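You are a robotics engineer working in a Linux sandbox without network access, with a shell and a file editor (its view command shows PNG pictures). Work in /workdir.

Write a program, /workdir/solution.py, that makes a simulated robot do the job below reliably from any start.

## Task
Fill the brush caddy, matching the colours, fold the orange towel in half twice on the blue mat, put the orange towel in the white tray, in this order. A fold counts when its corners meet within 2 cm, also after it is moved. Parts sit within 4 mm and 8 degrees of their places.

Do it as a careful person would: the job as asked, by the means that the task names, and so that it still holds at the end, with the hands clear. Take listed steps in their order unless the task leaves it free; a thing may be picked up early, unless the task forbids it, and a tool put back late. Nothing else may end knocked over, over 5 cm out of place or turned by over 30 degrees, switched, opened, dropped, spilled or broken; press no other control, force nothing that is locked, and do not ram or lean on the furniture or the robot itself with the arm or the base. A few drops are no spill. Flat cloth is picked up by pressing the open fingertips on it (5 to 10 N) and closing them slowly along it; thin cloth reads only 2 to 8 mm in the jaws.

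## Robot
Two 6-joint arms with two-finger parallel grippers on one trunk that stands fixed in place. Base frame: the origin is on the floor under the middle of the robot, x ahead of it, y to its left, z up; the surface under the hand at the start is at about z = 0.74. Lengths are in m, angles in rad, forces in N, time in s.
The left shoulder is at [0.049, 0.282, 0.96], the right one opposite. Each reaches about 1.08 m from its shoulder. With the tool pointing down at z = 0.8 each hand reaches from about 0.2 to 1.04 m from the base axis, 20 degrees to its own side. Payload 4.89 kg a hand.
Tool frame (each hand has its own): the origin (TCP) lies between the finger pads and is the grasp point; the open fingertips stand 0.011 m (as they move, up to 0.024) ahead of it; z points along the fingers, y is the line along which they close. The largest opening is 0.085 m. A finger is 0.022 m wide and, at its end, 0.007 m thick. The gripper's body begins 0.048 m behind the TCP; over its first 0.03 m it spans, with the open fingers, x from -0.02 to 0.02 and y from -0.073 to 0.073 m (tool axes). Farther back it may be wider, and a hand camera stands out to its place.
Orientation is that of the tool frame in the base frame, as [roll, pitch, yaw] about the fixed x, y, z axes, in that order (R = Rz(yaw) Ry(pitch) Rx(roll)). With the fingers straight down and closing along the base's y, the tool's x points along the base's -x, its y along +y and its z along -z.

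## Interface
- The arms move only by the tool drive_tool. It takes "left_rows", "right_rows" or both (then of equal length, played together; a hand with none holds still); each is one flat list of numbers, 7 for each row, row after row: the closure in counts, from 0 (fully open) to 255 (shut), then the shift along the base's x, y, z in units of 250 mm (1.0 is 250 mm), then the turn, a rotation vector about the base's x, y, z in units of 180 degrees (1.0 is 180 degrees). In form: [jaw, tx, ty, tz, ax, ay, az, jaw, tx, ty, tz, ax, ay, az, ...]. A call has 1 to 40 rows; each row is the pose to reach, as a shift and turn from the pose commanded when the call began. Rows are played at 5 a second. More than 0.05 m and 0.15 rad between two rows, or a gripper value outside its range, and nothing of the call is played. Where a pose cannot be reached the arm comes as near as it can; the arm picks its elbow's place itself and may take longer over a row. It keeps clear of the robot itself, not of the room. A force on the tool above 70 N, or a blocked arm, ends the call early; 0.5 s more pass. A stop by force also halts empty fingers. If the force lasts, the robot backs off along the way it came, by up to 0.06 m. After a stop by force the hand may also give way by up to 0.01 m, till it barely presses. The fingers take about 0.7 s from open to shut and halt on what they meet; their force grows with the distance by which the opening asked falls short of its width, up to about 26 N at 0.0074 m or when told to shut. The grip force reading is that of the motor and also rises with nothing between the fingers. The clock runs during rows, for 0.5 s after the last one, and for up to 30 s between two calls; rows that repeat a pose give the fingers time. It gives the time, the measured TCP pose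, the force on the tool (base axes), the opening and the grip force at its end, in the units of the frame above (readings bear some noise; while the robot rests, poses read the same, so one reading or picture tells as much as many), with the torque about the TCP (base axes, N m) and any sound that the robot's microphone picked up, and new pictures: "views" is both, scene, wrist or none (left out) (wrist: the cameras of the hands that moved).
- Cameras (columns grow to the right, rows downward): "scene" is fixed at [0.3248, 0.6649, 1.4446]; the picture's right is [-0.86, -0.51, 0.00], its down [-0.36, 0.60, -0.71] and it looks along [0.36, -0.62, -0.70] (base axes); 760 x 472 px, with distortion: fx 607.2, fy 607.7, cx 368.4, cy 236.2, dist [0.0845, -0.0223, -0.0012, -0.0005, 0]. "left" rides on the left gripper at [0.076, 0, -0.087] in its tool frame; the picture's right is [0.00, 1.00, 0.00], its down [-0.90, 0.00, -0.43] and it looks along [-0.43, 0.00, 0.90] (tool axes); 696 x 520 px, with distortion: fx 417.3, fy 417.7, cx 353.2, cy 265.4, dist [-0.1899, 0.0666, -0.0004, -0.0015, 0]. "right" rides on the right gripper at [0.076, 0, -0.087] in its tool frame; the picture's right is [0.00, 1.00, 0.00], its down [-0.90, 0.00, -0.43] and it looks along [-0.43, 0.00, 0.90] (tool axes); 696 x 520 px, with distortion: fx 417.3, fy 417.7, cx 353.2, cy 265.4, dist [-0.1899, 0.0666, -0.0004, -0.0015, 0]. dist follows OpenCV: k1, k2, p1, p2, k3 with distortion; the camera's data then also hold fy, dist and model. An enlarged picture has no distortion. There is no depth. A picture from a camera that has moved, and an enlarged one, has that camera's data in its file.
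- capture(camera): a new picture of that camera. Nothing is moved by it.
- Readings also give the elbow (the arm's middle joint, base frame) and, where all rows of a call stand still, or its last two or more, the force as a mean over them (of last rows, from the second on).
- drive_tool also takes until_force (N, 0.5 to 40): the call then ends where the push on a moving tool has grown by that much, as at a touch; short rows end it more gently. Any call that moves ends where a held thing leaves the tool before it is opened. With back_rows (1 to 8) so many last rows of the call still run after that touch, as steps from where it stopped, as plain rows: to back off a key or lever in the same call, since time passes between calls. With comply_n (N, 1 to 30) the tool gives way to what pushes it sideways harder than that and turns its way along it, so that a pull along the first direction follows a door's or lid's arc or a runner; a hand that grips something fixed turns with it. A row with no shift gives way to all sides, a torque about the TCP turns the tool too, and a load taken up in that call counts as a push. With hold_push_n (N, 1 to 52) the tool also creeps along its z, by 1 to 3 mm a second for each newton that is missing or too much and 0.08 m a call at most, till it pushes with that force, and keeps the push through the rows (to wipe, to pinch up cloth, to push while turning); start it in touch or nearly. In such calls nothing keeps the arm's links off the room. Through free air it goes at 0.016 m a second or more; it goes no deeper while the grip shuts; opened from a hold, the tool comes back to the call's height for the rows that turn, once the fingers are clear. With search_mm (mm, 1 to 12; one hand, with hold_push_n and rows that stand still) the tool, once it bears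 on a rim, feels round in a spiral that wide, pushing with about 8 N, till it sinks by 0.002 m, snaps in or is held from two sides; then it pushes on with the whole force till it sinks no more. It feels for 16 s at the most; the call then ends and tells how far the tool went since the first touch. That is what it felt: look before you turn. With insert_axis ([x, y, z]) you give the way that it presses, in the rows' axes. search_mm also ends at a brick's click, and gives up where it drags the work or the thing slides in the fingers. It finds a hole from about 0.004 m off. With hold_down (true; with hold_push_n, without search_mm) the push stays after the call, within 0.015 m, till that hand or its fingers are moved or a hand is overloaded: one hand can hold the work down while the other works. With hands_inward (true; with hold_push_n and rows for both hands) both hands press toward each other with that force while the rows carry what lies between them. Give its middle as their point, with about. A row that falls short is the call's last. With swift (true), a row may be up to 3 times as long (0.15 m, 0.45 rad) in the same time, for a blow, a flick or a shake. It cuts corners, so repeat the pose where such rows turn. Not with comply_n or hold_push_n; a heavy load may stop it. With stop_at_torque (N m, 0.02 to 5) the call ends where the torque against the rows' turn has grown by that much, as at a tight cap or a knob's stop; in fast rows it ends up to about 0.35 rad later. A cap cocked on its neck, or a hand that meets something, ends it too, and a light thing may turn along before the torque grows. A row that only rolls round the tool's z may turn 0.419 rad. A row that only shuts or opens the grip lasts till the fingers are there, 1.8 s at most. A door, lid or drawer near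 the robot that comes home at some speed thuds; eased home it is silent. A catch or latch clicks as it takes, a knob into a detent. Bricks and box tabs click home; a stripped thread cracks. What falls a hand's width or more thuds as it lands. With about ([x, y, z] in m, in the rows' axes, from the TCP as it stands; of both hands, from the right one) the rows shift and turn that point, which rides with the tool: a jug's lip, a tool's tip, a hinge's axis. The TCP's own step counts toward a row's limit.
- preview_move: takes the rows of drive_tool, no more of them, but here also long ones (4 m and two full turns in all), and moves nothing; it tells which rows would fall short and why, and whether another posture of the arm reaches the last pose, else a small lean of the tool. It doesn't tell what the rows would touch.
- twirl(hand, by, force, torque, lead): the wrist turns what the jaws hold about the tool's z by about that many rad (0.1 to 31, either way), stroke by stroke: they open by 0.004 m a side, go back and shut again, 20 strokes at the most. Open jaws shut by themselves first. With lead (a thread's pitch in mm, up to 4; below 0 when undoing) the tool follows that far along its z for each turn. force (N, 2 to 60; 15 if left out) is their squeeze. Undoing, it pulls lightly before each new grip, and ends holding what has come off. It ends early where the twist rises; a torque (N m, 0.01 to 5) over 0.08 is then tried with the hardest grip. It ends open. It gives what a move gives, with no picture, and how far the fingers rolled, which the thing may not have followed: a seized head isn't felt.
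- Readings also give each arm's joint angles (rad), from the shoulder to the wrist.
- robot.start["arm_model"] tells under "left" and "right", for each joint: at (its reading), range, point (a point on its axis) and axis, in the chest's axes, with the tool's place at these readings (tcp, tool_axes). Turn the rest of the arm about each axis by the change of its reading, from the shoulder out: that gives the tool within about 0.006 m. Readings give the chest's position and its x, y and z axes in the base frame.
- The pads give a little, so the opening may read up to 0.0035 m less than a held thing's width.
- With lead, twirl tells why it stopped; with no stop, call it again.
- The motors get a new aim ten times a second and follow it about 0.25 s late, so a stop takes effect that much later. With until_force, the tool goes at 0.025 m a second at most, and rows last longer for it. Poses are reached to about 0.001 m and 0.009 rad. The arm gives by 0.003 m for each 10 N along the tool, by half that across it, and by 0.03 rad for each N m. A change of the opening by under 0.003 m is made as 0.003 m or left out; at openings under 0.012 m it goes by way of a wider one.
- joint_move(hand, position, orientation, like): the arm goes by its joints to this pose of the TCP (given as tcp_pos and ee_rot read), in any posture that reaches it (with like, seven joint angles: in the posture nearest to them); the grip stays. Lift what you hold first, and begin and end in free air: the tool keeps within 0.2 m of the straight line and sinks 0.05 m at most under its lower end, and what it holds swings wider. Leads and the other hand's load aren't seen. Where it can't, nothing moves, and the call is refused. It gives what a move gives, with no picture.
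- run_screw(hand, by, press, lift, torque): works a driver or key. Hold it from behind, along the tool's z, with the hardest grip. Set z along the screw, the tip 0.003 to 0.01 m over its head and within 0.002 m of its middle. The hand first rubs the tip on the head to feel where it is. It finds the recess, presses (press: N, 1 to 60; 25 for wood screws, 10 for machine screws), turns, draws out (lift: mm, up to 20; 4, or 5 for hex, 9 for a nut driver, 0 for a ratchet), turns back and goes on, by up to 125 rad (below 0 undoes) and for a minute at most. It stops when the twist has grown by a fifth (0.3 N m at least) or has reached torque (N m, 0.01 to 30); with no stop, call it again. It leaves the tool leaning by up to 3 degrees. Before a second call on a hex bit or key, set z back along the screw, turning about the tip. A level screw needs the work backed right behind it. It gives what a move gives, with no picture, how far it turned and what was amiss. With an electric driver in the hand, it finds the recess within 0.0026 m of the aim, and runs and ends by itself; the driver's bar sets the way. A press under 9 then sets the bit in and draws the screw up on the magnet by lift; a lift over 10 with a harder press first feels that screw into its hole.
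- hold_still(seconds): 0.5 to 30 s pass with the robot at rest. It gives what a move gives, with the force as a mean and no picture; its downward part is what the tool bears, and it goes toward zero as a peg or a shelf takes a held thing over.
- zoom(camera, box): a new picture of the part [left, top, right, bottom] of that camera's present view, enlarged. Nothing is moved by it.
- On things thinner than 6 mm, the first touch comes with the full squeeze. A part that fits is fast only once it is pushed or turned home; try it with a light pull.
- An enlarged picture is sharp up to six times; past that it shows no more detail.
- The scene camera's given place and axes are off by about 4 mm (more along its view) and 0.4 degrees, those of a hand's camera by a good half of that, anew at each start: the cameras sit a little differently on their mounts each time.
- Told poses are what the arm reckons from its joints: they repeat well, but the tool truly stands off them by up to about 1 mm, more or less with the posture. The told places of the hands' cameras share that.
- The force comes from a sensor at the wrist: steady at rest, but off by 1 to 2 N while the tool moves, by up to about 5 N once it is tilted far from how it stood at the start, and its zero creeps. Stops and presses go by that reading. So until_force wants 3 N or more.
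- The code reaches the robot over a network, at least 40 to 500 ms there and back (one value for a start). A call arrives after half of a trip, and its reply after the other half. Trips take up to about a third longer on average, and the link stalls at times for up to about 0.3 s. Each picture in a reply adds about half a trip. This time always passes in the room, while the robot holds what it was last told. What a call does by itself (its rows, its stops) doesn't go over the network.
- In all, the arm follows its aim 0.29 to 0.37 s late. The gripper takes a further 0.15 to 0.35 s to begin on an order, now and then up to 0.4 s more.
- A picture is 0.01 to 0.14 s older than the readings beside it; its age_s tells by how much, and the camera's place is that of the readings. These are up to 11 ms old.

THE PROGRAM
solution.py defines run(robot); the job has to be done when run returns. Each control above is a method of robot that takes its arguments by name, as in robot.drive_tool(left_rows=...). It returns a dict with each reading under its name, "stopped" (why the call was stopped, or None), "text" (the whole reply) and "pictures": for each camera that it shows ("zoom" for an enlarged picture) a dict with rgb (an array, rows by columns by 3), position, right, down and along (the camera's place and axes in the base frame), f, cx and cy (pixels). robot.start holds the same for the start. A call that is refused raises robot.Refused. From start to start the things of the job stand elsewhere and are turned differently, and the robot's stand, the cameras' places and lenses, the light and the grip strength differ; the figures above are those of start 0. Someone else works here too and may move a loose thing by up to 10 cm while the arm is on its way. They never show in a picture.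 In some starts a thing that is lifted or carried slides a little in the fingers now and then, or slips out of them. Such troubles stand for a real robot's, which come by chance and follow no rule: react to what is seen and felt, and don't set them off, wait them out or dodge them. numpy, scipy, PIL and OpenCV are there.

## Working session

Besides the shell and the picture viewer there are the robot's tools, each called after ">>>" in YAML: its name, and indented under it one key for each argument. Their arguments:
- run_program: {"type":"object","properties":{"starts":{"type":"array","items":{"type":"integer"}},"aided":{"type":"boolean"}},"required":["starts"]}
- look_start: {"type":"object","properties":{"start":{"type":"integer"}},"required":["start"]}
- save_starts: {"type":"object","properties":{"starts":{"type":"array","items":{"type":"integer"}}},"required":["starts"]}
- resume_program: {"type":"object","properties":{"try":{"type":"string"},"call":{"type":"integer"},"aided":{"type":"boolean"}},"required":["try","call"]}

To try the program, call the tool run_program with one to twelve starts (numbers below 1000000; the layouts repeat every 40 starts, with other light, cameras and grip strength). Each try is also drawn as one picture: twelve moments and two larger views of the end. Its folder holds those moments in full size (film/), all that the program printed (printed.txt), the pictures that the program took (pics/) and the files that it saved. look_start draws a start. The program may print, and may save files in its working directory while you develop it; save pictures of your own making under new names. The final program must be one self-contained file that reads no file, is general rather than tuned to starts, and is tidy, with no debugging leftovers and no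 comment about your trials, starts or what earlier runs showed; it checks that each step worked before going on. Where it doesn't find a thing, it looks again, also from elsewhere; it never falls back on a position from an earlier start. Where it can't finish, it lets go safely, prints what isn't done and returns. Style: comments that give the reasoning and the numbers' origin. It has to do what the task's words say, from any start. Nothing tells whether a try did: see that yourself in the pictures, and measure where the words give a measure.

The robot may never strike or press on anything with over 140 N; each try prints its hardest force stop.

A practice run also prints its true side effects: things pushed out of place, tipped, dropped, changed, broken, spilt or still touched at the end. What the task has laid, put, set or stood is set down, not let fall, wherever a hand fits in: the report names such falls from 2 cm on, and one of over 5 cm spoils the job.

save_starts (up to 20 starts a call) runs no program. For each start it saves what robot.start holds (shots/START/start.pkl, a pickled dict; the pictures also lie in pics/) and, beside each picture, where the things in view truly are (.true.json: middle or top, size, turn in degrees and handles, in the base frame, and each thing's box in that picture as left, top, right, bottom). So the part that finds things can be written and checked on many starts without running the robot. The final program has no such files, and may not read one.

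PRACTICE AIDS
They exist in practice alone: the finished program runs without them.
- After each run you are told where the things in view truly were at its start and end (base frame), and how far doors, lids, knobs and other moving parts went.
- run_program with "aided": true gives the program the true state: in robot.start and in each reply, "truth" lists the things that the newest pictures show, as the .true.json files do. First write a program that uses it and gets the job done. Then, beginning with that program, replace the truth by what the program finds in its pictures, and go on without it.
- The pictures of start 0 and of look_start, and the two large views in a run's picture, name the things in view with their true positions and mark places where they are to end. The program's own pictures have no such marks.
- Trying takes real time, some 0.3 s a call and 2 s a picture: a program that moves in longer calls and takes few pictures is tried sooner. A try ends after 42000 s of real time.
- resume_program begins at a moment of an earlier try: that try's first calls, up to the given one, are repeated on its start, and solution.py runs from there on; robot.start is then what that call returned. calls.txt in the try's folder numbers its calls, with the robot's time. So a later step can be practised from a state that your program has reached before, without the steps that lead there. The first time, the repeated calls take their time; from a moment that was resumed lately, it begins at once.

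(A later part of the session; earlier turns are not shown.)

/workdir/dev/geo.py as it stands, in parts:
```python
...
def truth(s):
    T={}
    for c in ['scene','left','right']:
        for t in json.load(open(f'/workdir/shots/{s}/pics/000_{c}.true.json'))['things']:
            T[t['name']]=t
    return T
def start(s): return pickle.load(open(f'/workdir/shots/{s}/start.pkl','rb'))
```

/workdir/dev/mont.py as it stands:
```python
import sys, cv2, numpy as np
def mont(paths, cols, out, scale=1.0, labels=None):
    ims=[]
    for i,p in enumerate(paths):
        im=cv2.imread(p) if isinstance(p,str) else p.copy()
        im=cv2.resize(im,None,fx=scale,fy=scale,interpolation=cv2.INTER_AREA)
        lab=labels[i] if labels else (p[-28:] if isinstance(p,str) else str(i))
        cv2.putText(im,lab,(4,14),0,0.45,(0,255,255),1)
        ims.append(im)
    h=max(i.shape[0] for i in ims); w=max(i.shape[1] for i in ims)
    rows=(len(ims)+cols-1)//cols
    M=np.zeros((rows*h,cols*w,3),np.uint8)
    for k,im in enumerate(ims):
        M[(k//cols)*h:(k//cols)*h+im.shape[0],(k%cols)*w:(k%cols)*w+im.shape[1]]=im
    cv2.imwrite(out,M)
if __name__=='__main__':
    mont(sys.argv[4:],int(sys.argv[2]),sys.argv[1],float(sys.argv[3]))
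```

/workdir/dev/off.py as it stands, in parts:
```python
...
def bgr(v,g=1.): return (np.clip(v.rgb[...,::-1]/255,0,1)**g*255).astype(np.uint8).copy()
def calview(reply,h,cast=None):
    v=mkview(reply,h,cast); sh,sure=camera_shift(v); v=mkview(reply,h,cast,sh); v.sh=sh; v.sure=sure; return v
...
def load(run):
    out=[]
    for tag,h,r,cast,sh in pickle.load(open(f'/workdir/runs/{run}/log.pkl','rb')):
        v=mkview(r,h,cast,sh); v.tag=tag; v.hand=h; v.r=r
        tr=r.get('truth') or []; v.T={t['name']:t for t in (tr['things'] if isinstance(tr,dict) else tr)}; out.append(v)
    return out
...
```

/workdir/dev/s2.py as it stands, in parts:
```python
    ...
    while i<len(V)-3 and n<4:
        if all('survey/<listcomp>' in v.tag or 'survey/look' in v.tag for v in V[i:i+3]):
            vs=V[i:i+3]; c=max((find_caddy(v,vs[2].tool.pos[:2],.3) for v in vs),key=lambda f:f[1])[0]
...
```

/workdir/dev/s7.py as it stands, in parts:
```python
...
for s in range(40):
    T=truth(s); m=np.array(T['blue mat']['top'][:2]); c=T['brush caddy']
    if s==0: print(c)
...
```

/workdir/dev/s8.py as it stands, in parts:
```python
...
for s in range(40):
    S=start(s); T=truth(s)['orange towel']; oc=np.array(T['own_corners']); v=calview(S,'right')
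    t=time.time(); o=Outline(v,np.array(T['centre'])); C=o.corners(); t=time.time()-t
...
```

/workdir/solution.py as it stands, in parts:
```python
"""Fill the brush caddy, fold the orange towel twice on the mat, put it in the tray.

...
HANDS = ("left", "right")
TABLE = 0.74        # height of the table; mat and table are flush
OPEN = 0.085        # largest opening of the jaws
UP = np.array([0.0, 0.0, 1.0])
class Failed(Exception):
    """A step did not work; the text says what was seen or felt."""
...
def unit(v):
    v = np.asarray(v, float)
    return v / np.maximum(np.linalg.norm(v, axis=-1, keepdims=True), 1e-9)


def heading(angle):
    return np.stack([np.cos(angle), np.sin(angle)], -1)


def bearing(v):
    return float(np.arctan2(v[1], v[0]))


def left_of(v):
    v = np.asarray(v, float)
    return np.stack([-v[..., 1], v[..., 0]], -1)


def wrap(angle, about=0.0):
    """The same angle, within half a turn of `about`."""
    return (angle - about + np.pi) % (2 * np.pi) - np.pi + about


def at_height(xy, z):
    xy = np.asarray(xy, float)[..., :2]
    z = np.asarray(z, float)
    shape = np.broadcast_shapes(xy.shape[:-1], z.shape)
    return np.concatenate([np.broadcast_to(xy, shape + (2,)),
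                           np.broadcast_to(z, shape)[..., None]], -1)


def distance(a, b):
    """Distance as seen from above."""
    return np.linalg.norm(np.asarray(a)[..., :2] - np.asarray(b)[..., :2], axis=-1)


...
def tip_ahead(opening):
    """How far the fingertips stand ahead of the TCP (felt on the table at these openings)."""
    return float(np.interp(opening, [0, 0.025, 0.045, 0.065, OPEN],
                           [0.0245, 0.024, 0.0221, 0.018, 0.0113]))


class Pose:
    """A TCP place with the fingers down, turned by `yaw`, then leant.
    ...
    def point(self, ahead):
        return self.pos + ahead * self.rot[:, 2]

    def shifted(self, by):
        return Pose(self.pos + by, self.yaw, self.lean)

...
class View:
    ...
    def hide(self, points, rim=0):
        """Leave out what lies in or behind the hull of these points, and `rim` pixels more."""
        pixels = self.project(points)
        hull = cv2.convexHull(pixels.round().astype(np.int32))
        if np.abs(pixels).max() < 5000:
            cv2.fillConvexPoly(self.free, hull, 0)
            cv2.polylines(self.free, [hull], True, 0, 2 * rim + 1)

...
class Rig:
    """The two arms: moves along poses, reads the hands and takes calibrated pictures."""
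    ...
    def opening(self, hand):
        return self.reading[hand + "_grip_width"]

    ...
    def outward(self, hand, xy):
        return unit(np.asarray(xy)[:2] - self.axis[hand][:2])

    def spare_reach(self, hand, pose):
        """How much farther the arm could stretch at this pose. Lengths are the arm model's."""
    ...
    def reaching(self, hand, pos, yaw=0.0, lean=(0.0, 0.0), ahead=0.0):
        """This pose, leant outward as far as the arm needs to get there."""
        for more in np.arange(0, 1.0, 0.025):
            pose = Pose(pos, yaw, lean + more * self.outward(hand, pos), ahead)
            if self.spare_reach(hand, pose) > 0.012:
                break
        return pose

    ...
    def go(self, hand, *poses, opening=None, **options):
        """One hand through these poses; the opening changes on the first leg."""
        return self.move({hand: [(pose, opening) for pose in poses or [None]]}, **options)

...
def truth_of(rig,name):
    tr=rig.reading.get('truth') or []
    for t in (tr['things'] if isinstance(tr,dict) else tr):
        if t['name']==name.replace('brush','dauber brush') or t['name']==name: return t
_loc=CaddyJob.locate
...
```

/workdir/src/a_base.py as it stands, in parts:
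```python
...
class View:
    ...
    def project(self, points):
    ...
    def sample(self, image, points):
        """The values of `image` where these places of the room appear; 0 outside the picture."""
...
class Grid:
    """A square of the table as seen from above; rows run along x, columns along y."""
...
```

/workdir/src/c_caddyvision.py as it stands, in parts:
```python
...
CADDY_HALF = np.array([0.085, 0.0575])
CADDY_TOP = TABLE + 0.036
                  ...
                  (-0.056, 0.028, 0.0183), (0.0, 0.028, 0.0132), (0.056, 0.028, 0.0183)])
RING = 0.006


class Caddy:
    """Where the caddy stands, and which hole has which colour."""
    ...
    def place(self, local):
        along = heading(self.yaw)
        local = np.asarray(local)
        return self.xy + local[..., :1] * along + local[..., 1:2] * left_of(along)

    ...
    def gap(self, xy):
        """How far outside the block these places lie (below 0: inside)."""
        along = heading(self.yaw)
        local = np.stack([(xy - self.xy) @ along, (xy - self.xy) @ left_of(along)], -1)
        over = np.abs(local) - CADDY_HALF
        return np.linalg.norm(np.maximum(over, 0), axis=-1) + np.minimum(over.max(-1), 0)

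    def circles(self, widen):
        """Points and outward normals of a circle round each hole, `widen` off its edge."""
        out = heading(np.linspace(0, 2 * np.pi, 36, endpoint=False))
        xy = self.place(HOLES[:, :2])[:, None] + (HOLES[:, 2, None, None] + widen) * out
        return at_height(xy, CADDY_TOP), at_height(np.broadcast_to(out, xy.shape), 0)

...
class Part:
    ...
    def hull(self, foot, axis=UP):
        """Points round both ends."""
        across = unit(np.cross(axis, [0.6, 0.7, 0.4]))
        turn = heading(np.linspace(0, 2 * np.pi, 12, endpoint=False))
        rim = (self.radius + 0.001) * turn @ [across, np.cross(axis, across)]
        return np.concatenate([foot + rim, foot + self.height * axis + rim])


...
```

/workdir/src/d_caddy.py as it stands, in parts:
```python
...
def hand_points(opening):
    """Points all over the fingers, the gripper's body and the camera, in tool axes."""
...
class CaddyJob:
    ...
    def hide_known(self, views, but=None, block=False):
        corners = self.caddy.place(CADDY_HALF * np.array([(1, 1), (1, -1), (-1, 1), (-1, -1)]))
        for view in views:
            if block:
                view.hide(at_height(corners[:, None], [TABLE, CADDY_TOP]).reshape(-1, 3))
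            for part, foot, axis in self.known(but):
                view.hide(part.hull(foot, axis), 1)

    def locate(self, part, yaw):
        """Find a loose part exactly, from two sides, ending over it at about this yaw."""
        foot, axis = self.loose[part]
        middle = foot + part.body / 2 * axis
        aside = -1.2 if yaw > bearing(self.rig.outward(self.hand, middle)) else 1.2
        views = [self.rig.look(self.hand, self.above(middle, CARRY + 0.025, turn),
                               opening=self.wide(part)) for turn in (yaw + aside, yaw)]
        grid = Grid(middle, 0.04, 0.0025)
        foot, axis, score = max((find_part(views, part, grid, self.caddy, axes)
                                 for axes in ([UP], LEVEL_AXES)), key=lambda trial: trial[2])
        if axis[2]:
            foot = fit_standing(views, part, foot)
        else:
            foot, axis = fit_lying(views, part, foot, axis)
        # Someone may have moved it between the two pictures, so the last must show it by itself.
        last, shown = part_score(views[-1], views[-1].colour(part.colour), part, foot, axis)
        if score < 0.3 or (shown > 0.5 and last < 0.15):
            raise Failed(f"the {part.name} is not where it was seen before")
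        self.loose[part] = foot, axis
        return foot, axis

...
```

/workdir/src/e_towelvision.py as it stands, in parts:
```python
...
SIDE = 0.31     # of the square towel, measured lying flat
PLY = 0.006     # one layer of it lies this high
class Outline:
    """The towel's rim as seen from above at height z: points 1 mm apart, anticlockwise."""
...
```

```bash
cd /workdir && cat >> src/e_towelvision.py <<'E'


def corner_near(outline, xy, within):
    """The likeliest corner within this distance of where one is expected."""
    near = [corner for corner in outline.corners() if distance(corner.xy, xy) < within]
    if not near:
        raise Failed("a corner of the towel is not where it should be")
    return max(near, key=lambda corner: corner.score - 0.5 * distance(corner.xy, xy) / within)
E
cat > src/f_towel.py <<'E'
# ---------------------------------------------------------------- folding the towel

SIGN = {"left": 1, "right": -1}
SHUT_TIP = tip_ahead(0)
PINCH = 0.05        # opening from which a pleat is gathered
AHEAD = np.array([1.0, 0.0])


def turned(v, angle):
    return np.cos(angle) * v + np.sin(angle) * left_of(v)


class Pinch:
    """A pleat taken at the towel's rim: one fingertip on the mat 5 mm outside `xy`, the other on
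    the cloth, closing along `inward`. The tool leans a little so that both bear."""

    def __init__(self, xy, inward, yaw, plies=1):
        self.inward, self.plies = inward, plies
        self.pose = Pose(at_height(xy + inward * (PINCH / 2 - 0.005), TABLE + 0.003 * plies),
                         yaw, 0.05 * plies * inward, tip_ahead(PINCH))

    @staticmethod
    def at_corner(hand, corner):
        """Along the diagonal, or nearer the longer leg if little of the other one lies free."""
        # The inner pad comes down 45 mm from the corner and reaches 12 mm to each side.
        angle = np.arcsin(np.clip((min(corner.lengths) - 0.012) / 0.045, 0.14, np.sqrt(0.5)))
        long = int(np.argmax(corner.lengths))
        inward = unit(np.cos(angle) * corner.legs[long] + np.sin(angle) * corner.legs[1 - long])
        side = SIGN[hand] * np.pi / 2
        pinch = Pinch(corner.xy, inward, wrap(bearing(inward) + side, side / 2))
        # The turn after which the edge that is held points to the other hand.
        pinch.turn = wrap(-side - bearing(corner.legs[hand == "left"]))
        return pinch


class TowelJob:
    """Spreads the towel, folds it twice and lays it in the tray."""

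    def __init__(self, rig, mat, caddy):
        self.rig, self.mat, self.caddy = rig, mat, caddy
        self.middle = mat
        # The work is done right of the mat's middle, as the caddy may stand on its left rim.
        self.line = mat[1] - 0.045

    # ------------------------------------------------------------ looking

    def facing(self, hand, xy, far, yaw=0.0):
        """The pose that shows this place from `far`, from as straight above as the arm can."""
        # The middle of what the fingers leave free of the picture is 0.27 rad off the tool's z.
        sight = np.array([0.076 - far * np.sin(0.27), 0, far * np.cos(0.27) - 0.087])
        for more in np.arange(0, 1.0, 0.05):
            lean = -0.27 * heading(yaw) + more * self.rig.outward(hand, xy)
            pose = Pose(at_height(xy, TABLE) - Pose(UP, yaw, lean).rot @ sight, yaw, lean)
            if self.rig.spare_reach(hand, pose) > 0.012:
                break
        return pose

    def outline(self, hand, centre, z=TABLE + 0.005):
        view = self.rig.view(hand)
        view.hide(self.caddy.hull(), 2)     # its wood is nearly the towel's colour
        return Outline(view, centre, z)

    def look(self, hand, xy, far, yaw=0.0, opening=OPEN):
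        self.rig.look(hand, self.facing(hand, xy, far, yaw), opening=opening)
        return self.outline(hand, xy)

    def park(self, hand):
        spot = [self.mat[0] - 0.2, self.line + SIGN[hand] * 0.3, 1.05]
        return self.rig.reaching(hand, spot, 0.0, (0, 0.15 * SIGN[hand]))

    def survey(self, far):
        """The whole outline of the towel, with the left hand out of the picture."""
        self.rig.go("left", self.park("left"), opening=OPEN)
        for _ in range(4):
            outline = self.look("right", self.middle, far)
            moved, self.middle = distance(outline.middle, self.middle), outline.middle
            if outline.seen.all() and moved < 0.06:
                break
            far = min(far + 0.05, 0.5)
        return outline

    # ------------------------------------------------------------ handling cloth

    def holding(self, hand):
        """Shut on nothing the jaws read 0; each ply between them adds about 2 mm."""
        return not self.rig.asked[hand] and self.rig.opening(hand) > 0.0015

    def check_holding(self, *hands):
        for hand in hands:
            if not self.holding(hand):
                raise Failed(f"the towel is not in the {hand} hand")

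    def pinch(self, pinches, push=7):
        rig = self.rig
        rig.move({hand: [(pinch.pose.shifted(z * UP), PINCH) for z in (0.08, 0.025)]
                  for hand, pinch in pinches.items()}, rest=1)
        rig.move({hand: [(pinch.pose.shifted(0.002 * UP), None)] for hand, pinch in pinches.items()},
                 speed=0.02, until_force=6)
        rig.move({hand: [(None, None)] for hand in pinches}, least=3, hold_push_n=push)
        # Sliding inward while they shut, the fingers take the cloth well up between the pads.
        rig.move({hand: [(rig.pose(hand).shifted(at_height(0.012 * pinch.inward, 0)), 0.0)]
                  for hand, pinch in pinches.items()}, least=6, rest=1, hold_push_n=push)
        rig.move({hand: [(rig.pose(hand).shifted(0.02 * UP), None)] for hand in pinches}, speed=0.1)
        self.check_holding(*pinches)

    def both(self, x, z, half, yaws):
        """A leg for each hand: fingertips at x and z, `half` to either side of the line."""
        return {hand: (self.rig.reaching(hand, [x, self.line + SIGN[hand] * half, z], yaws[hand],
                                         ahead=SHUT_TIP), None) for hand in HANDS}

    def together(self, *legs, **options):
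        return self.rig.move({hand: [leg[hand] for leg in legs] for hand in HANDS}, **options)

    def smooth_out(self, inward, plies):
        """Open while stroking outward just over the cloth, so that the pleat comes undone."""
        paths = {}
        for hand in inward:
            here = self.rig.pose(hand)
            way = [at_height(here.point(SHUT_TIP)[:2] - out * inward[hand],
                             TABLE + plies * PLY + 0.003 + rise)
                   for out, rise in ((PINCH / 2, 0), (0.07, 0), (0.07, 0.05))]
            paths[hand] = [(Pose(tips, here.yaw, here.lean, tip_ahead(PINCH)), PINCH) for tips in way]
        self.rig.move(paths, speed=0.06)
        self.rig.move({hand: [(self.rig.pose(hand).shifted(0.08 * UP), None)] for hand in inward})

    # ------------------------------------------------------------ spreading

    def room(self, hand, pinch):
        """The least of the gap between hand and caddy and of the arm's spare reach."""
        points = pinch.pose.pos + hand_points(PINCH) @ pinch.pose.rot.T
        return min(self.caddy.gap(points[points[:, 2] < FILLED_TOP + 0.005, :2]).min(),
                   self.rig.spare_reach(hand, pinch.pose.shifted(0.08 * UP)))

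    def choose_corners(self, outline):
        """Two corners that follow each other on the rim, for the left and the right hand."""
        corners = [corner for corner in outline.corners() if corner.score > 0.2]
        # Of two that are close together one is a crease.
        corners = [corner for corner in corners if all(
            corner.score >= other.score or distance(corner.xy, other.xy) > 0.07 for other in corners)]
        trials = []
        for pair in zip(corners, corners[1:] + corners[:1]):
            apart = distance(pair[0].xy, pair[1].xy)
            pinches = [Pinch.at_corner(hand, corner) for hand, corner in zip(HANDS, pair)]
            turn = max(abs(pinch.turn) for pinch in pinches)
            if (0.07 < apart < SIDE + 0.02 and turn < 1.9
                    and min(map(self.room, HANDS, pinches)) > 0.008):
                trials.append((pair[0].score * pair[1].score - apart - 0.2 * turn, pair))
        return max(trials, key=lambda trial: trial[0])[1] if trials else None

    def aim(self, hand, corner):
        """Look at the corner again from close by, just before it is taken."""
        yaw = Pinch.at_corner(hand, corner).pose.yaw
        outline = self.look(hand, corner.xy, 0.25, yaw)
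        return Pinch.at_corner(hand, corner_near(outline, corner.xy, 0.025))

    def spread(self, pair):
        """Let the towel hang from two neighbouring corners and draw it flat onto the mat."""
        rig, x = self.rig, self.mat[0]
        rig.go("right", self.park("right"))
        pinches = {"left": self.aim("left", pair[0])}
        self.pinch(pinches)
        # The left hand makes room: away from the other corner, on the side where no caddy stands.
        aside = at_height(pair[1].xy + [-0.1, 0.19], TABLE + 0.12)
        rig.go("left", rig.reaching("left", aside, pinches["left"].pose.yaw, ahead=SHUT_TIP),
               speed=0.12)
        pinches["right"] = self.aim("right", pair[1])
        self.pinch({"right": pinches["right"]})
        yaws = {hand: pinch.pose.yaw + pinch.turn for hand, pinch in pinches.items()}
        self.together(self.both(x - 0.05, 0.95, 0.12, yaws), self.both(x - 0.02, 1.1, 0.12, yaws),
                      speed=0.15, rest=2)
        self.together(self.both(x - 0.02, 1.1, SIDE / 2 - 0.008, yaws), speed=0.015, until_force=3)
        self.check_holding(*HANDS)
        half = distance(*(rig.pose(hand).point(SHUT_TIP) for hand in HANDS)) / 2 - 0.003
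        self.together(self.both(x + 0.1, 1.1, half, yaws), speed=0.15, rest=3)
        self.together(*(self.both(x + ahead, z, half, yaws) for ahead, z in (
            (0.1, 1.045), (-0.12, 0.785), (-0.17, TABLE + 0.01))), speed=0.12)
        self.smooth_out({hand: turned(pinch.inward, pinch.turn)
                         for hand, pinch in pinches.items()}, 1)
        self.middle = np.array([x - 0.05, self.line])
E
python3 - <<'E'
s=open('/workdir/src/c_caddyvision.py').read()
s=s.replace('''RING = 0.006
''','''RING = 0.006
FILLED_TOP = TABLE + 0.108      # the cap of a bottle that stands in it
''')
s=s.replace('''    def circles(self, widen):''','''    def hull(self, top=FILLED_TOP):
        corners = self.place(CADDY_HALF * np.array([(1, 1), (1, -1), (-1, 1), (-1, -1)]))
        return at_height(corners[:, None], [TABLE, top]).reshape(-1, 3)

    def circles(self, widen):''')
open('/workdir/src/c_caddyvision.py','w').write(s)
s=open('/workdir/src/d_caddy.py').read()
s=s.replace('''        corners = self.caddy.place(CADDY_HALF * np.array([(1, 1), (1, -1), (-1, 1), (-1, -1)]))
''','')
s=s.replace("view.hide(at_height(corners[:, None], [TABLE, CADDY_TOP]).reshape(-1, 3))","view.hide(self.caddy.hull(CADDY_TOP))")
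open('/workdir/src/d_caddy.py','w').write(s)
E
cat > dev/hooks.py <<'E'


import pickle, traceback
np.set_printoptions(precision=3, suppress=True, linewidth=200)
LOG=[]; MOVES=[]
def _wrap():
    ov=Rig.view; om=Rig.move
    def tag(): return '/'.join(f.name for f in traceback.extract_stack()[-6:-2] if f.name not in ('run','_run_code','<module>','look','go','together','<dictcomp>','<listcomp>'))
    def view(s,h):
        v=ov(s,h); r=s.reading
        if h in (r.get('pictures') or {}):
            LOG.append((tag(),h,{k:(x if k!='pictures' else {h:x[h]}) for k,x in r.items() if k!='text'},s.cast[h],s.shift[h]))
        return v
    def move(s,paths,*a,**k):
        out=om(s,paths,*a,**k)
        MOVES.append((tag(),{h:p[-1][0] and p[-1][0].pos for h,p in paths.items()},{k:x for k,x in s.reading.items() if k not in('pictures',)}))
        return out
    Rig.view=view; Rig.move=move
_wrap()
def truth_of(rig,name,r=None):
    tr=(r or rig.reading).get('truth') or []
    for t in (tr['things'] if isinstance(tr,dict) else tr):
        if t['name']==name.replace('brush','dauber brush') or t['name']==name: return t
def save():
    pickle.dump(LOG,open('log.pkl','wb')); pickle.dump(MOVES,open('moves.pkl','wb'))
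def towel_job(robot):
    rig=Rig(robot); r=robot.capture(camera='scene')
    c=truth_of(rig,'brush caddy',r); mat=np.array(truth_of(rig,'blue mat',r)['top'][:2])
    return TowelJob(rig,mat,Caddy(c['centre'][:2],np.radians(c['yaw'])))
def own(rig): return np.array(truth_of(rig,'orange towel')['own_corners'])
E
cat > dev/tail3.py <<'E'
def run(robot):
    job=towel_job(robot); rig=job.rig
    try:
        job.survey(.45); o=job.survey(.33); oc=own(rig)
        pair=job.choose_corners(o)
        print('pair',[(int(distance(oc,c.xy).argmin()),round(distance(oc,c.xy).min()*1000)) for c in pair])
        job.spread(pair)
        o=job.survey(.48); print('open',truth_of(rig,'orange towel')['lies_open'],round(o.area/SIDE**2,3))
    except Failed as e: print('FAILED',e)
    finally: save()
E
cat src/*.py dev/hooks.py dev/tail3.py > solution.py
```

```text
(no output)
```

>>> run_program:
  starts: [11,16,3]
  aided: true

```text
start 11: the program ran to its end; ended at 31 s after 14 calls; force stops 0; side effects: wj towel is still touched; picture: runs/021_start11/film.png
truly, at the start (base frame, m): brush caddy middle [0.644, -0.057, 0.758], turned -92.0 degrees; red dauber brush middle [0.762, -0.047, 0.784], turned -76.0 degrees; green dauber brush middle [0.549, -0.017, 0.784], turned 162.0 degrees; yellow dauber brush middle [0.483, -0.036, 0.784], turned 123.0 degrees; black dauber brush middle [0.425, 0.015, 0.784], turned -81.0 degrees; teal bottle middle [0.48, -0.108, 0.79], turned 13.0 degrees; purple bottle middle [0.411, -0.113, 0.79], turned 130.0 degrees; orange towel middle [0.657, -0.364, 0.761], its own corners [[0.581, -0.29, 0.743], [0.593, -0.407, 0.743], [0.685, -0.491, 0.744], [0.615, -0.305, 0.784]], 27% lying open; blue mat top [0.595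, -0.38, 0.74], turned 90.0 degrees; tray top [0.555, -0.73, 0.744], turned -90.0 degrees; white tray middle [0.555, -0.73, 0.755], turned -90.0 degrees
truly, at the end (base frame, m): brush caddy middle [0.644, -0.057, 0.758], turned -92.0 degrees; red dauber brush middle [0.762, -0.047, 0.784], turned -76.0 degrees; green dauber brush middle [0.549, -0.017, 0.784], turned 162.0 degrees; yellow dauber brush middle [0.483, -0.036, 0.784], turned 123.0 degrees; black dauber brush middle [0.425, 0.015, 0.784], turned -81.0 degrees; teal bottle middle [0.48, -0.108, 0.79], turned 13.0 degrees; purple bottle middle [0.411, -0.113, 0.79], turned 130.0 degrees; orange towel middle [0.594, -0.302, 0.774], its own corners [[0.494, -0.217, 0.859], [0.499, -0.266, 0.743], [0.709, -0.467, 0.743], [0.596, -0.24, 0.801]], 38% lying open; blue mat top [0.595, -0.38, 0.74], turned 90.0 degrees; white tray middle [0.555, -0.73, 0.755], turned -90.0 degrees
pair [(0, 2), (1, 2)]
FAILED a corner of the towel is not where it should be

start 16: the program ran to its end; ended at 31 s after 16 calls; force stops 0; side effects: wj towel is still touched; picture: runs/021_start16/film.png
truly, at the start (base frame, m): brush caddy middle [0.829, 0.141, 0.758], turned -81.0 degrees; red dauber brush middle [0.624, 0.354, 0.784], turned 154.0 degrees; green dauber brush middle [0.711, 0.254, 0.784], turned 159.0 degrees; yellow dauber brush middle [0.697, 0.153, 0.784], turned 42.0 degrees; black dauber brush middle [0.68, 0.338, 0.784], turned -162.0 degrees; teal bottle middle [0.614, 0.223, 0.79], turned -31.0 degrees; purple bottle middle [0.568, 0.163, 0.79], turned -85.0 degrees; orange towel middle [0.845, -0.115, 0.759], its own corners [[0.796, -0.014, 0.743], [0.762, -0.122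, 0.743], [0.825, -0.258, 0.743], [0.844, -0.037, 0.775]], 32% lying open; blue mat top [0.745, -0.08, 0.74], turned 90.0 degrees; tray top [0.705, -0.43, 0.744], turned -90.0 degrees; white tray middle [0.705, -0.43, 0.755], turned -90.0 degrees
truly, at the end (base frame, m): brush caddy middle [0.829, 0.141, 0.758], turned -81.0 degrees; red dauber brush middle [0.624, 0.354, 0.784], turned 154.0 degrees; green dauber brush middle [0.711, 0.254, 0.784], turned 159.0 degrees; yellow dauber brush middle [0.697, 0.153, 0.784], turned 42.0 degrees; black dauber brush middle [0.68, 0.338, 0.784], turned -162.0 degrees; purple bottle middle [0.568, 0.163, 0.79], turned -85.0 degrees; orange towel middle [0.734, -0.037, 0.776], its own corners [[0.682, 0.105, 0.867], [0.668, 0.01, 0.743], [0.841, -0.215, 0.743], [0.745, 0.029, 0.79]], 38% lying open; blue mat top [0.745, -0.08, 0.74], turned 90.0 degrees; tray top [0.705, -0.43, 0.744], turned -90.0 degrees; white tray middle [0.705, -0.43, 0.755], turned -90.0 degrees
pair [(0, 48), (1, 2)]
FAILED a corner of the towel is not where it should be

start 3: the program ran to its end; ended at 32 s after 15 calls; force stops 0; side effects: wj towel is still touched; picture: runs/021_start3/film.png
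truly, at the start (base frame, m): brush caddy middle [0.803, 0.147, 0.758], turned 131.0 degrees; red dauber brush middle [0.752, 0.34, 0.784], turned -99.0 degrees; green dauber brush middle [0.628, 0.179, 0.784], turned -55.0 degrees; yellow dauber brush middle [0.49, 0.174, 0.784], turned -149.0 degrees; black dauber brush middle [0.633, 0.401, 0.784], turned 138.0 degrees; teal bottle middle [0.548, 0.173, 0.79], turned 146.0 degrees; purple bottle middle [0.539, 0.237, 0.79], turned -153.0 degrees; orange towel middle [0.688, -0.132, 0.759], its own corners [[0.597, -0.069, 0.743], [0.626, -0.185, 0.743], [0.751, -0.257, 0.743], [0.637, -0.077, 0.782]], 29% lying open; blue mat top [0.695, -0.08, 0.74], turned 90.0 degrees; tray top [0.655, -0.43, 0.744], turned -90.0 degrees; white tray middle [0.655, -0.43, 0.755], turned -90.0 degrees
truly, at the end (base frame, m): brush caddy middle [0.803, 0.147, 0.758], turned 131.0 degrees; red dauber brush middle [0.752, 0.34, 0.784], turned -99.0 degrees; green dauber brush middle [0.628, 0.179, 0.784], turned -55.0 degrees; yellow dauber brush middle [0.49, 0.174, 0.784], turned -149.0 degrees; black dauber brush middle [0.633, 0.401, 0.784], turned 138.0 degrees; teal bottle middle [0.548, 0.173, 0.79], turned 146.0 degrees; purple bottle middle [0.539, 0.237, 0.79], turned -153.0 degrees; orange towel middle [0.615, -0.079, 0.775], its own corners [[0.522, 0.047, 0.861], [0.521, -0.067, 0.743], [0.764, -0.225, 0.743], [0.602, -0.006, 0.798]], 40% lying open; blue mat top [0.695, -0.08, 0.74], turned 90.0 degrees; tray top [0.655, -0.43, 0.744], turned -90.0 degrees; white tray middle [0.655, -0.43, 0.755], turned -90.0 degrees
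pair [(0, 49), (1, 1)]
FAILED a corner of the towel is not where it should be
```

```bash
cd /workdir && cat >> dev/off.py <<'E'
def top(v,c,half,res,z=TABLE+.005,g=.8):
    G=Grid(np.array(c),half,res); uv=v.project(at_height(G.xy,z)).astype('f4')
    return cv2.remap(bgr(v,g),uv[...,0],uv[...,1],cv2.INTER_CUBIC),G
def gpx(G,xy): return tuple(map(int,((np.array(xy[:2])-G.xy[0,0])/G.step)[::-1].round()))
def annot(v,c=None,half=.18,res=.001,cands=True):
    T=v.T.get('orange towel'); c=T['centre'] if c is None else c
    im,G=top(v,c,half,res)
    if T:
        for i,p in enumerate(T['own_corners']):
            p=np.array(p); q=v.origin+(p-v.origin)*(v.origin[2]-.745)/(v.origin[2]-p[2])
            cv2.putText(im,str(i),gpx(G,q),0,.5,(255,255,255)); cv2.circle(im,gpx(G,q),2,(255,255,255),-1)
    if cands:
        try:
            for k in Outline(v,np.array(c[:2])).corners():
                for l,n in zip(k.legs,k.lengths): cv2.line(im,gpx(G,k.xy),gpx(G,k.xy+l*n),(0,255,0) if k.score>.2 else (0,0,255),1)
                cv2.putText(im,'%.2f'%k.score,gpx(G,k.xy-unit(k.legs[0]+k.legs[1])*.02+[0,-.012]),0,.4,(0,255,255))
        except Failed: pass
    return im
def moves(run): return pickle.load(open(f'/workdir/runs/{run}/moves.pkl','rb'))
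E
cat > dev/s9.py <<'E'
exec(open('/workdir/dev/off.py').read())
ims=[];lab=[]
for run in sys.argv[1:]:
    V=load(run)
    for v in V[-3:]: ims.append(annot(v)); lab.append(f'{run} {v.tag}')
    ims.append(cv2.resize(cv2.imread(sorted(glob.glob(f'runs/{run}/film/*'))[-1]),(580,360))); lab.append('')
mont(ims,4,'view/a.png',.85,lab)
E
python3 dev/s9.py 021_start11 021_start16 021_start3; ls runs/021_start3/film
```

```text
00_0s.png
01_0s.png
02_0s.png
03_5s.png
04_12s.png
05_12s.png
06_18s.png
07_18s.png
08_24s.png
09_32s.png
10_32s.png
11_32s.png
```

View /workdir/view/a.png

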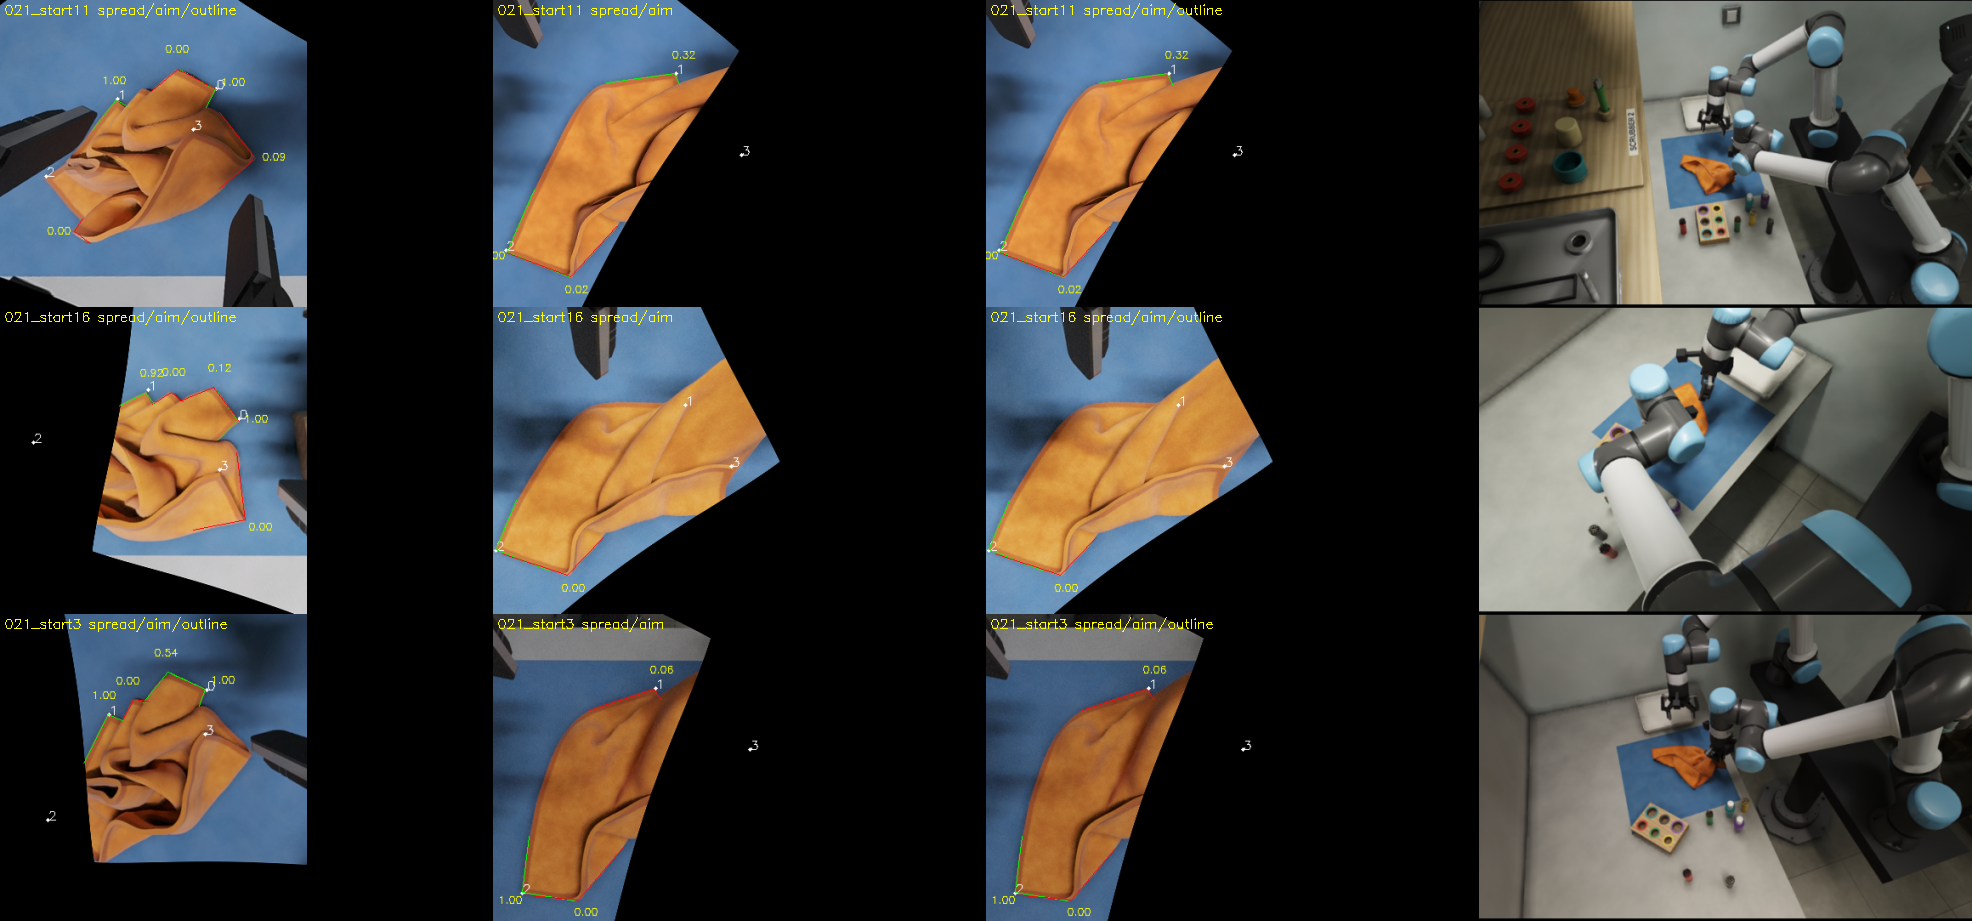

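```bash
cd /workdir && cat > dev/s10.py <<'E'
exec(open('/workdir/dev/off.py').read())
ims=[];lab=[]
for run in sys.argv[1:]:
    V=[v for v in load(run) if v.tag=='survey/outline']
    for v in V: ims.append(annot(v,res=.0009)); lab.append(f'{run} {v.origin.round(2)}')
mont(ims,4,'view/a.png',1,lab)
E
python3 dev/s10.py 021_start11 021_start16 021_start3
```

```text
(no output)
```

View /workdir/view/a.png

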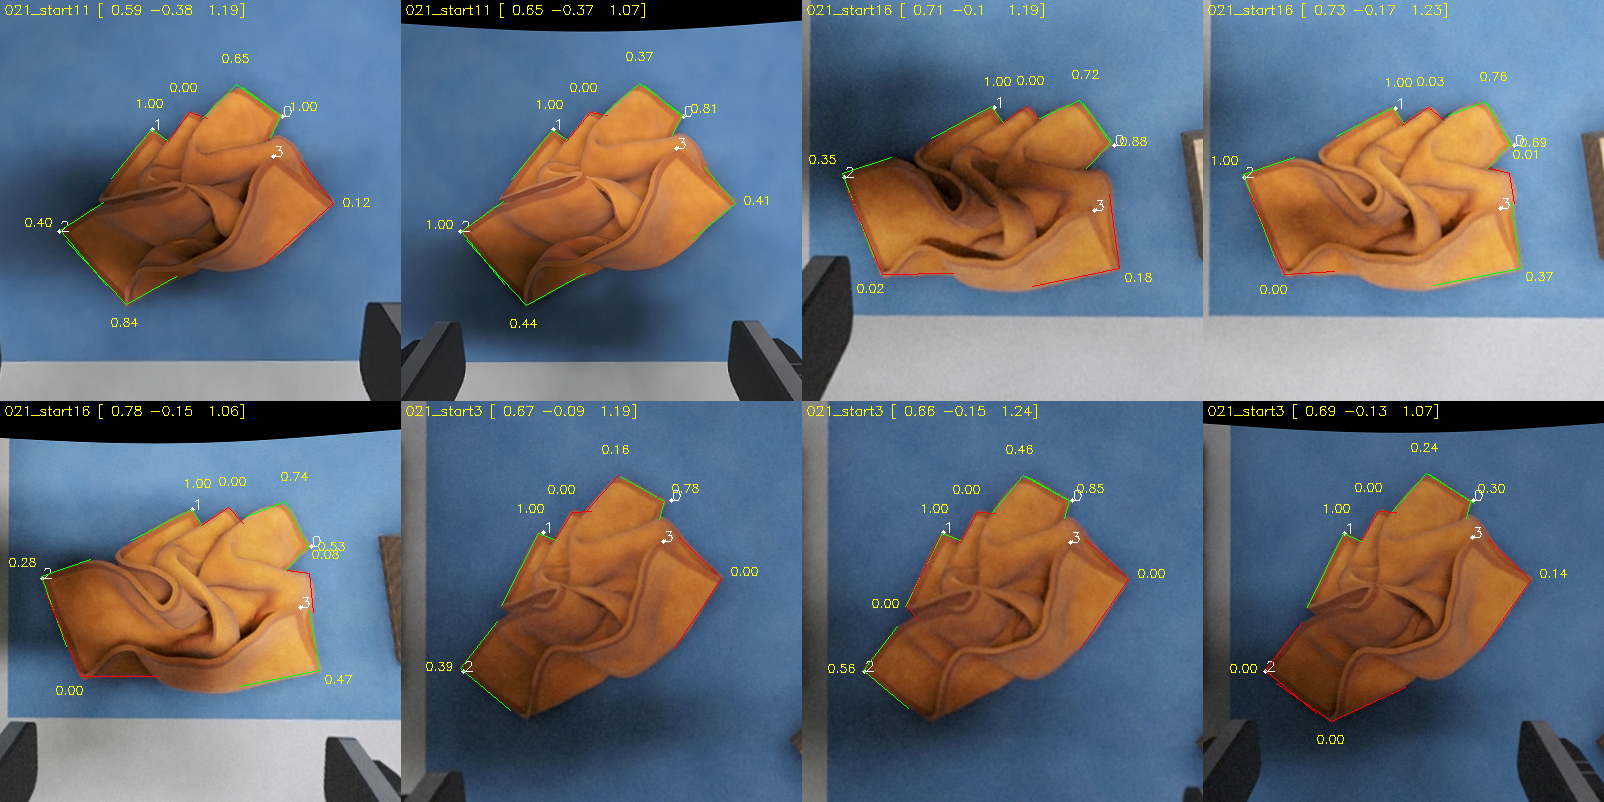

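```bash
cd /workdir && cat > dev/s11.py <<'E'
exec(open('/workdir/dev/off.py').read())
Vs=[]
for s in range(40):
    v=calview(start(s),'right'); v.T=truth(s); v.name=f's{s}'; Vs.append(v)
for run in ('021_start11','021_start16','021_start3'):
    for i,v in enumerate(load(run)):
        if v.tag.endswith('outline'): v.name=f'{run[4:]}.{i}'; Vs.append(v)
D=[]
offs=np.arange(-3,16)*.001
for v in Vs:
    T=v.T['orange towel']; oc=np.array(T['own_corners']); o=Outline(v,np.array(T['centre']))
    for k in o.corners():
        d=distance(oc[:3],k.xy); j=d.argmin() if d.min()<.012 else 9
        prof=[]
        for leg,inw,n in ((k.legs[0],-left_of(k.legs[0]),k.lengths[0]),(k.legs[1],left_of(k.legs[1]),k.lengths[1])):
            P=k.xy+np.linspace(.011,np.clip(n-.003,.014,.03),8)[:,None,None]*leg+offs[:,None]*inw
            prof.append(v.sample(v.log,at_height(P,o.z)).mean(0))
        D.append(dict(name=v.name,j=j,prof=np.array(prof),ang=np.degrees(np.arccos(k.legs[0]@k.legs[1])),len=k.lengths,rel=k.xy-T['centre'][:2],d0=d[0],d2=d[2],d1=d[1]))
pickle.dump(D,open('view/D.pkl','wb'))
ims=[];lab=[]
for nm,sel in (('c0',lambda d:d['j']==0),('c1',lambda d:d['j']==1),('c2',lambda d:d['j']==2),('by0',lambda d:d['j']==9 and .04<d['d0']<.06 and d['d1']>.06 and d['rel'][0]<-.06),('by2',lambda d:d['j']==9 and d['d2']<.11 and d['rel'][0]>0),('far',lambda d:d['j']==9 and d['rel'][0]>0 and d['rel'][1]>.05)):
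  for leg in (0,1):
    for ch in (0,1):
        im=np.full((200,230,3),255,np.uint8)
        for d in filter(sel,D):
            p=d['prof'][leg]; y=p[:,1] if ch==0 else (p[:,1]-p[:,0])*2; y=y-y[13]
            cv2.polylines(im,[np.array([(10+i*12,60-int(a*250)) for i,a in enumerate(y)])],False,(0,0,0) if d['name'][0]=='s' else (0,0,255),1,cv2.LINE_AA)
        cv2.line(im,(46,0),(46,200),(255,0,0)); cv2.line(im,(118,0),(118,200),(255,0,0))
        cv2.putText(im,f'{nm} leg{leg} {"G" if ch==0 else "2(G-R)"}',(60,190),0,.5,(0,128,0)); ims.append(im); lab.append('')
mont(ims,8,'view/a.png',1,lab)
E
python3 dev/s11.py
```

```text
(no output)
```

View /workdir/view/a.png

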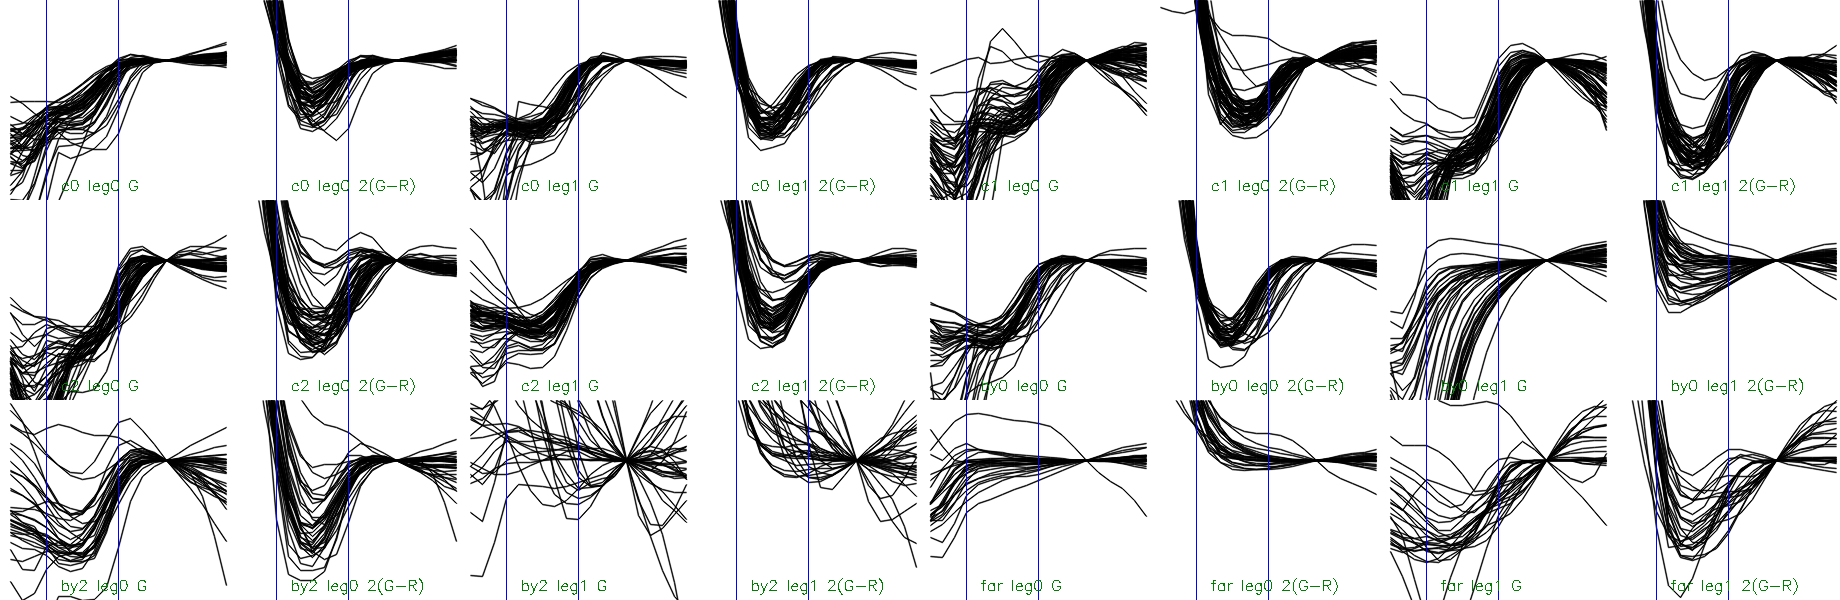

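```bash
cd /workdir && cat > dev/s12.py <<'E'
import pickle,numpy as np
np.set_printoptions(precision=2,suppress=True,linewidth=200)
D=pickle.load(open('/workdir/view/D.pkl','rb'))
def feats(p):
    G=p[:,1]; Q=p[:,1]-p[:,0]; i=lambda mm:mm+3
    out={}
    def stepf(y,h,aft):
        return max((y[i(c+h)]-y[i(c-h)])-abs(y[i(c+h+aft)]-y[i(c+h)])*1.0-max(y[i(c-h)]-y[i(c-h-2)],0) for c in (4,5,6,7) if c-h-2>=0)
    out['G2']=stepf(G,2,4); out['Q2']=stepf(Q,2,4); out['GQ']=stepf(G+Q,2,4)
    y=G+Q
    out['GQa']=max((y[i(c+2)]-y[i(c-2)])-1.5*abs(y[i(c+6)]-y[i(c+2)])-.7*max(y[i(c-2)]-y[i(c-4)],0) for c in (5,6,7))
    out['GQb']=max((y[i(c+2)]-y[i(c-2)])-2*abs(y[i(c+6)]-y[i(c+2)]) for c in (5,6,7))
    return out
def ramp(x,a,b): return np.clip((x-a)/(b-a),0,1)
for key in ('G2','Q2','GQ','GQa','GQb'):
    f=np.array([min(feats(p)[key] for p in d['prof']) for d in D]); J=np.array([d['j'] for d in D])
    ok=np.array([abs(d['ang']-90)<26 and max(d['len'])>.026 for d in D])
    print(key,*[np.percentile(f[(J==j)&ok],[0,5,20,50]) for j in (0,1,2)],'false',np.percentile(f[(J==9)&ok],[50,80,90,95,100]),(ok&(J==9)).sum())
f=np.array([min(feats(p)['GQ'] for p in d['prof']) for d in D])
for d,x,o in zip(D,f,ok):
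    if o and ((d['j']==9 and x>.06) or (d['j']<9 and x<.08)): print(d['name'],d['j'],round(x,2),round(d['ang']),np.array(d['len'])*1000,d['rel']*100)
E
python3 dev/s12.py
```

```text
G2 [0.02 0.04 0.09 0.14] [-0.13  0.01  0.08  0.17] [-0.07  0.02  0.15  0.22] false [-0.08 -0.01  0.01  0.01  0.12] 147
Q2 [0.03 0.03 0.05 0.07] [-0.04  0.03  0.06  0.08] [-0.01 -0.    0.04  0.09] false [-0.01  0.01  0.03  0.03  0.06] 147
GQ [0.06 0.12 0.17 0.24] [-0.1   0.06  0.18  0.26] [-0.05  0.07  0.23  0.29] false [-0.07 -0.    0.02  0.03  0.21] 147
GQa [0.06 0.08 0.14 0.23] [-0.18  0.03  0.16  0.24] [-0.09  0.09  0.22  0.27] false [-0.07 -0.01  0.    0.03  0.15] 147
GQb [0.08 0.09 0.13 0.22] [-0.25  0.03  0.12  0.23] [-0.06  0.12  0.22  0.27] false [-0.04  0.07  0.13  0.16  0.26] 147
s2 9 0.11 75 [28. 17.] [-3.19 10.98]
s11 9 0.16 80 [28. 20.] [-7.94 -1.46]
s11 2 0.07 82 [37. 60.] [  2.41 -12.78]
s12 2 0.02 79 [39. 64.] [ -5.42 -12.14]
s15 9 0.1 91 [27. 22.] [-8.38  0.64]
s19 1 -0.1 106 [21. 54.] [-8.1  -0.33]
s20 2 -0.05 78 [37. 60.] [ -6.4  -12.01]
s23 9 0.21 87 [28. 22.] [-7.64 -2.8 ]
s38 1 0.04 99 [24. 64.] [-7.37 -3.71]
s38 2 0.07 88 [51. 80.] [  1.16 -14.79]
s38 0 0.06 99 [27. 45.] [-6.94  8.2 ]
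start11.7 1 0.07 112 [16. 80.] [-9.37  3.25]
start3.9 1 -0.04 105 [15. 80.] [-9.22  0.9 ]
```

```bash
cd /workdir && cat > dev/s13.py <<'E'
exec(open('/workdir/dev/off.py').read())
import geo
ims=[]
for s in (18,):
    S=start(s); T=truth(s); m=np.array(T['blue mat']['top'][:2]); print(m,[ (k,t['centre'] if 'centre' in t else t.get('top')) for k,t in T.items() if not any(w in k for w in('brush','bottle','towel'))])
    for c in ('scene','left','right'):
        p=S['pictures'][c]; im=cv2.cvtColor((255*(p['rgb']/255)**.7).astype('u1'),cv2.COLOR_RGB2BGR); print(c,p['position'])
        for dx,z,col in ((.3,.74,(0,0,255)),(.3,.84,(0,255,0)),(.2,.94,(255,0,0)),(.3,.94,(0,255,255))):
            P=np.array([[m[0]+dx,y,z] for y in np.linspace(m[1]-.3,m[1]+.7,30)])
            uv=geo.project(p,P); ok=(np.abs(uv)<1200).all(1); cv2.polylines(im,[uv[ok].astype(int)],False,col,1)
        ims.append(im)
mont(ims,3,'view/a.png',.85)
E
python3 dev/s13.py
```

```text
[ 0.445 -0.33 ] [('blue mat', [0.445, -0.33, 0.74]), ('tray', [0.405, -0.68, 0.744]), ('white tray', [0.405, -0.68, 0.755])]
scene [0.1552 0.2944 1.6599]
left [0.3994 0.0163 1.1849]
right [ 0.4464 -0.4117  1.1142]
```

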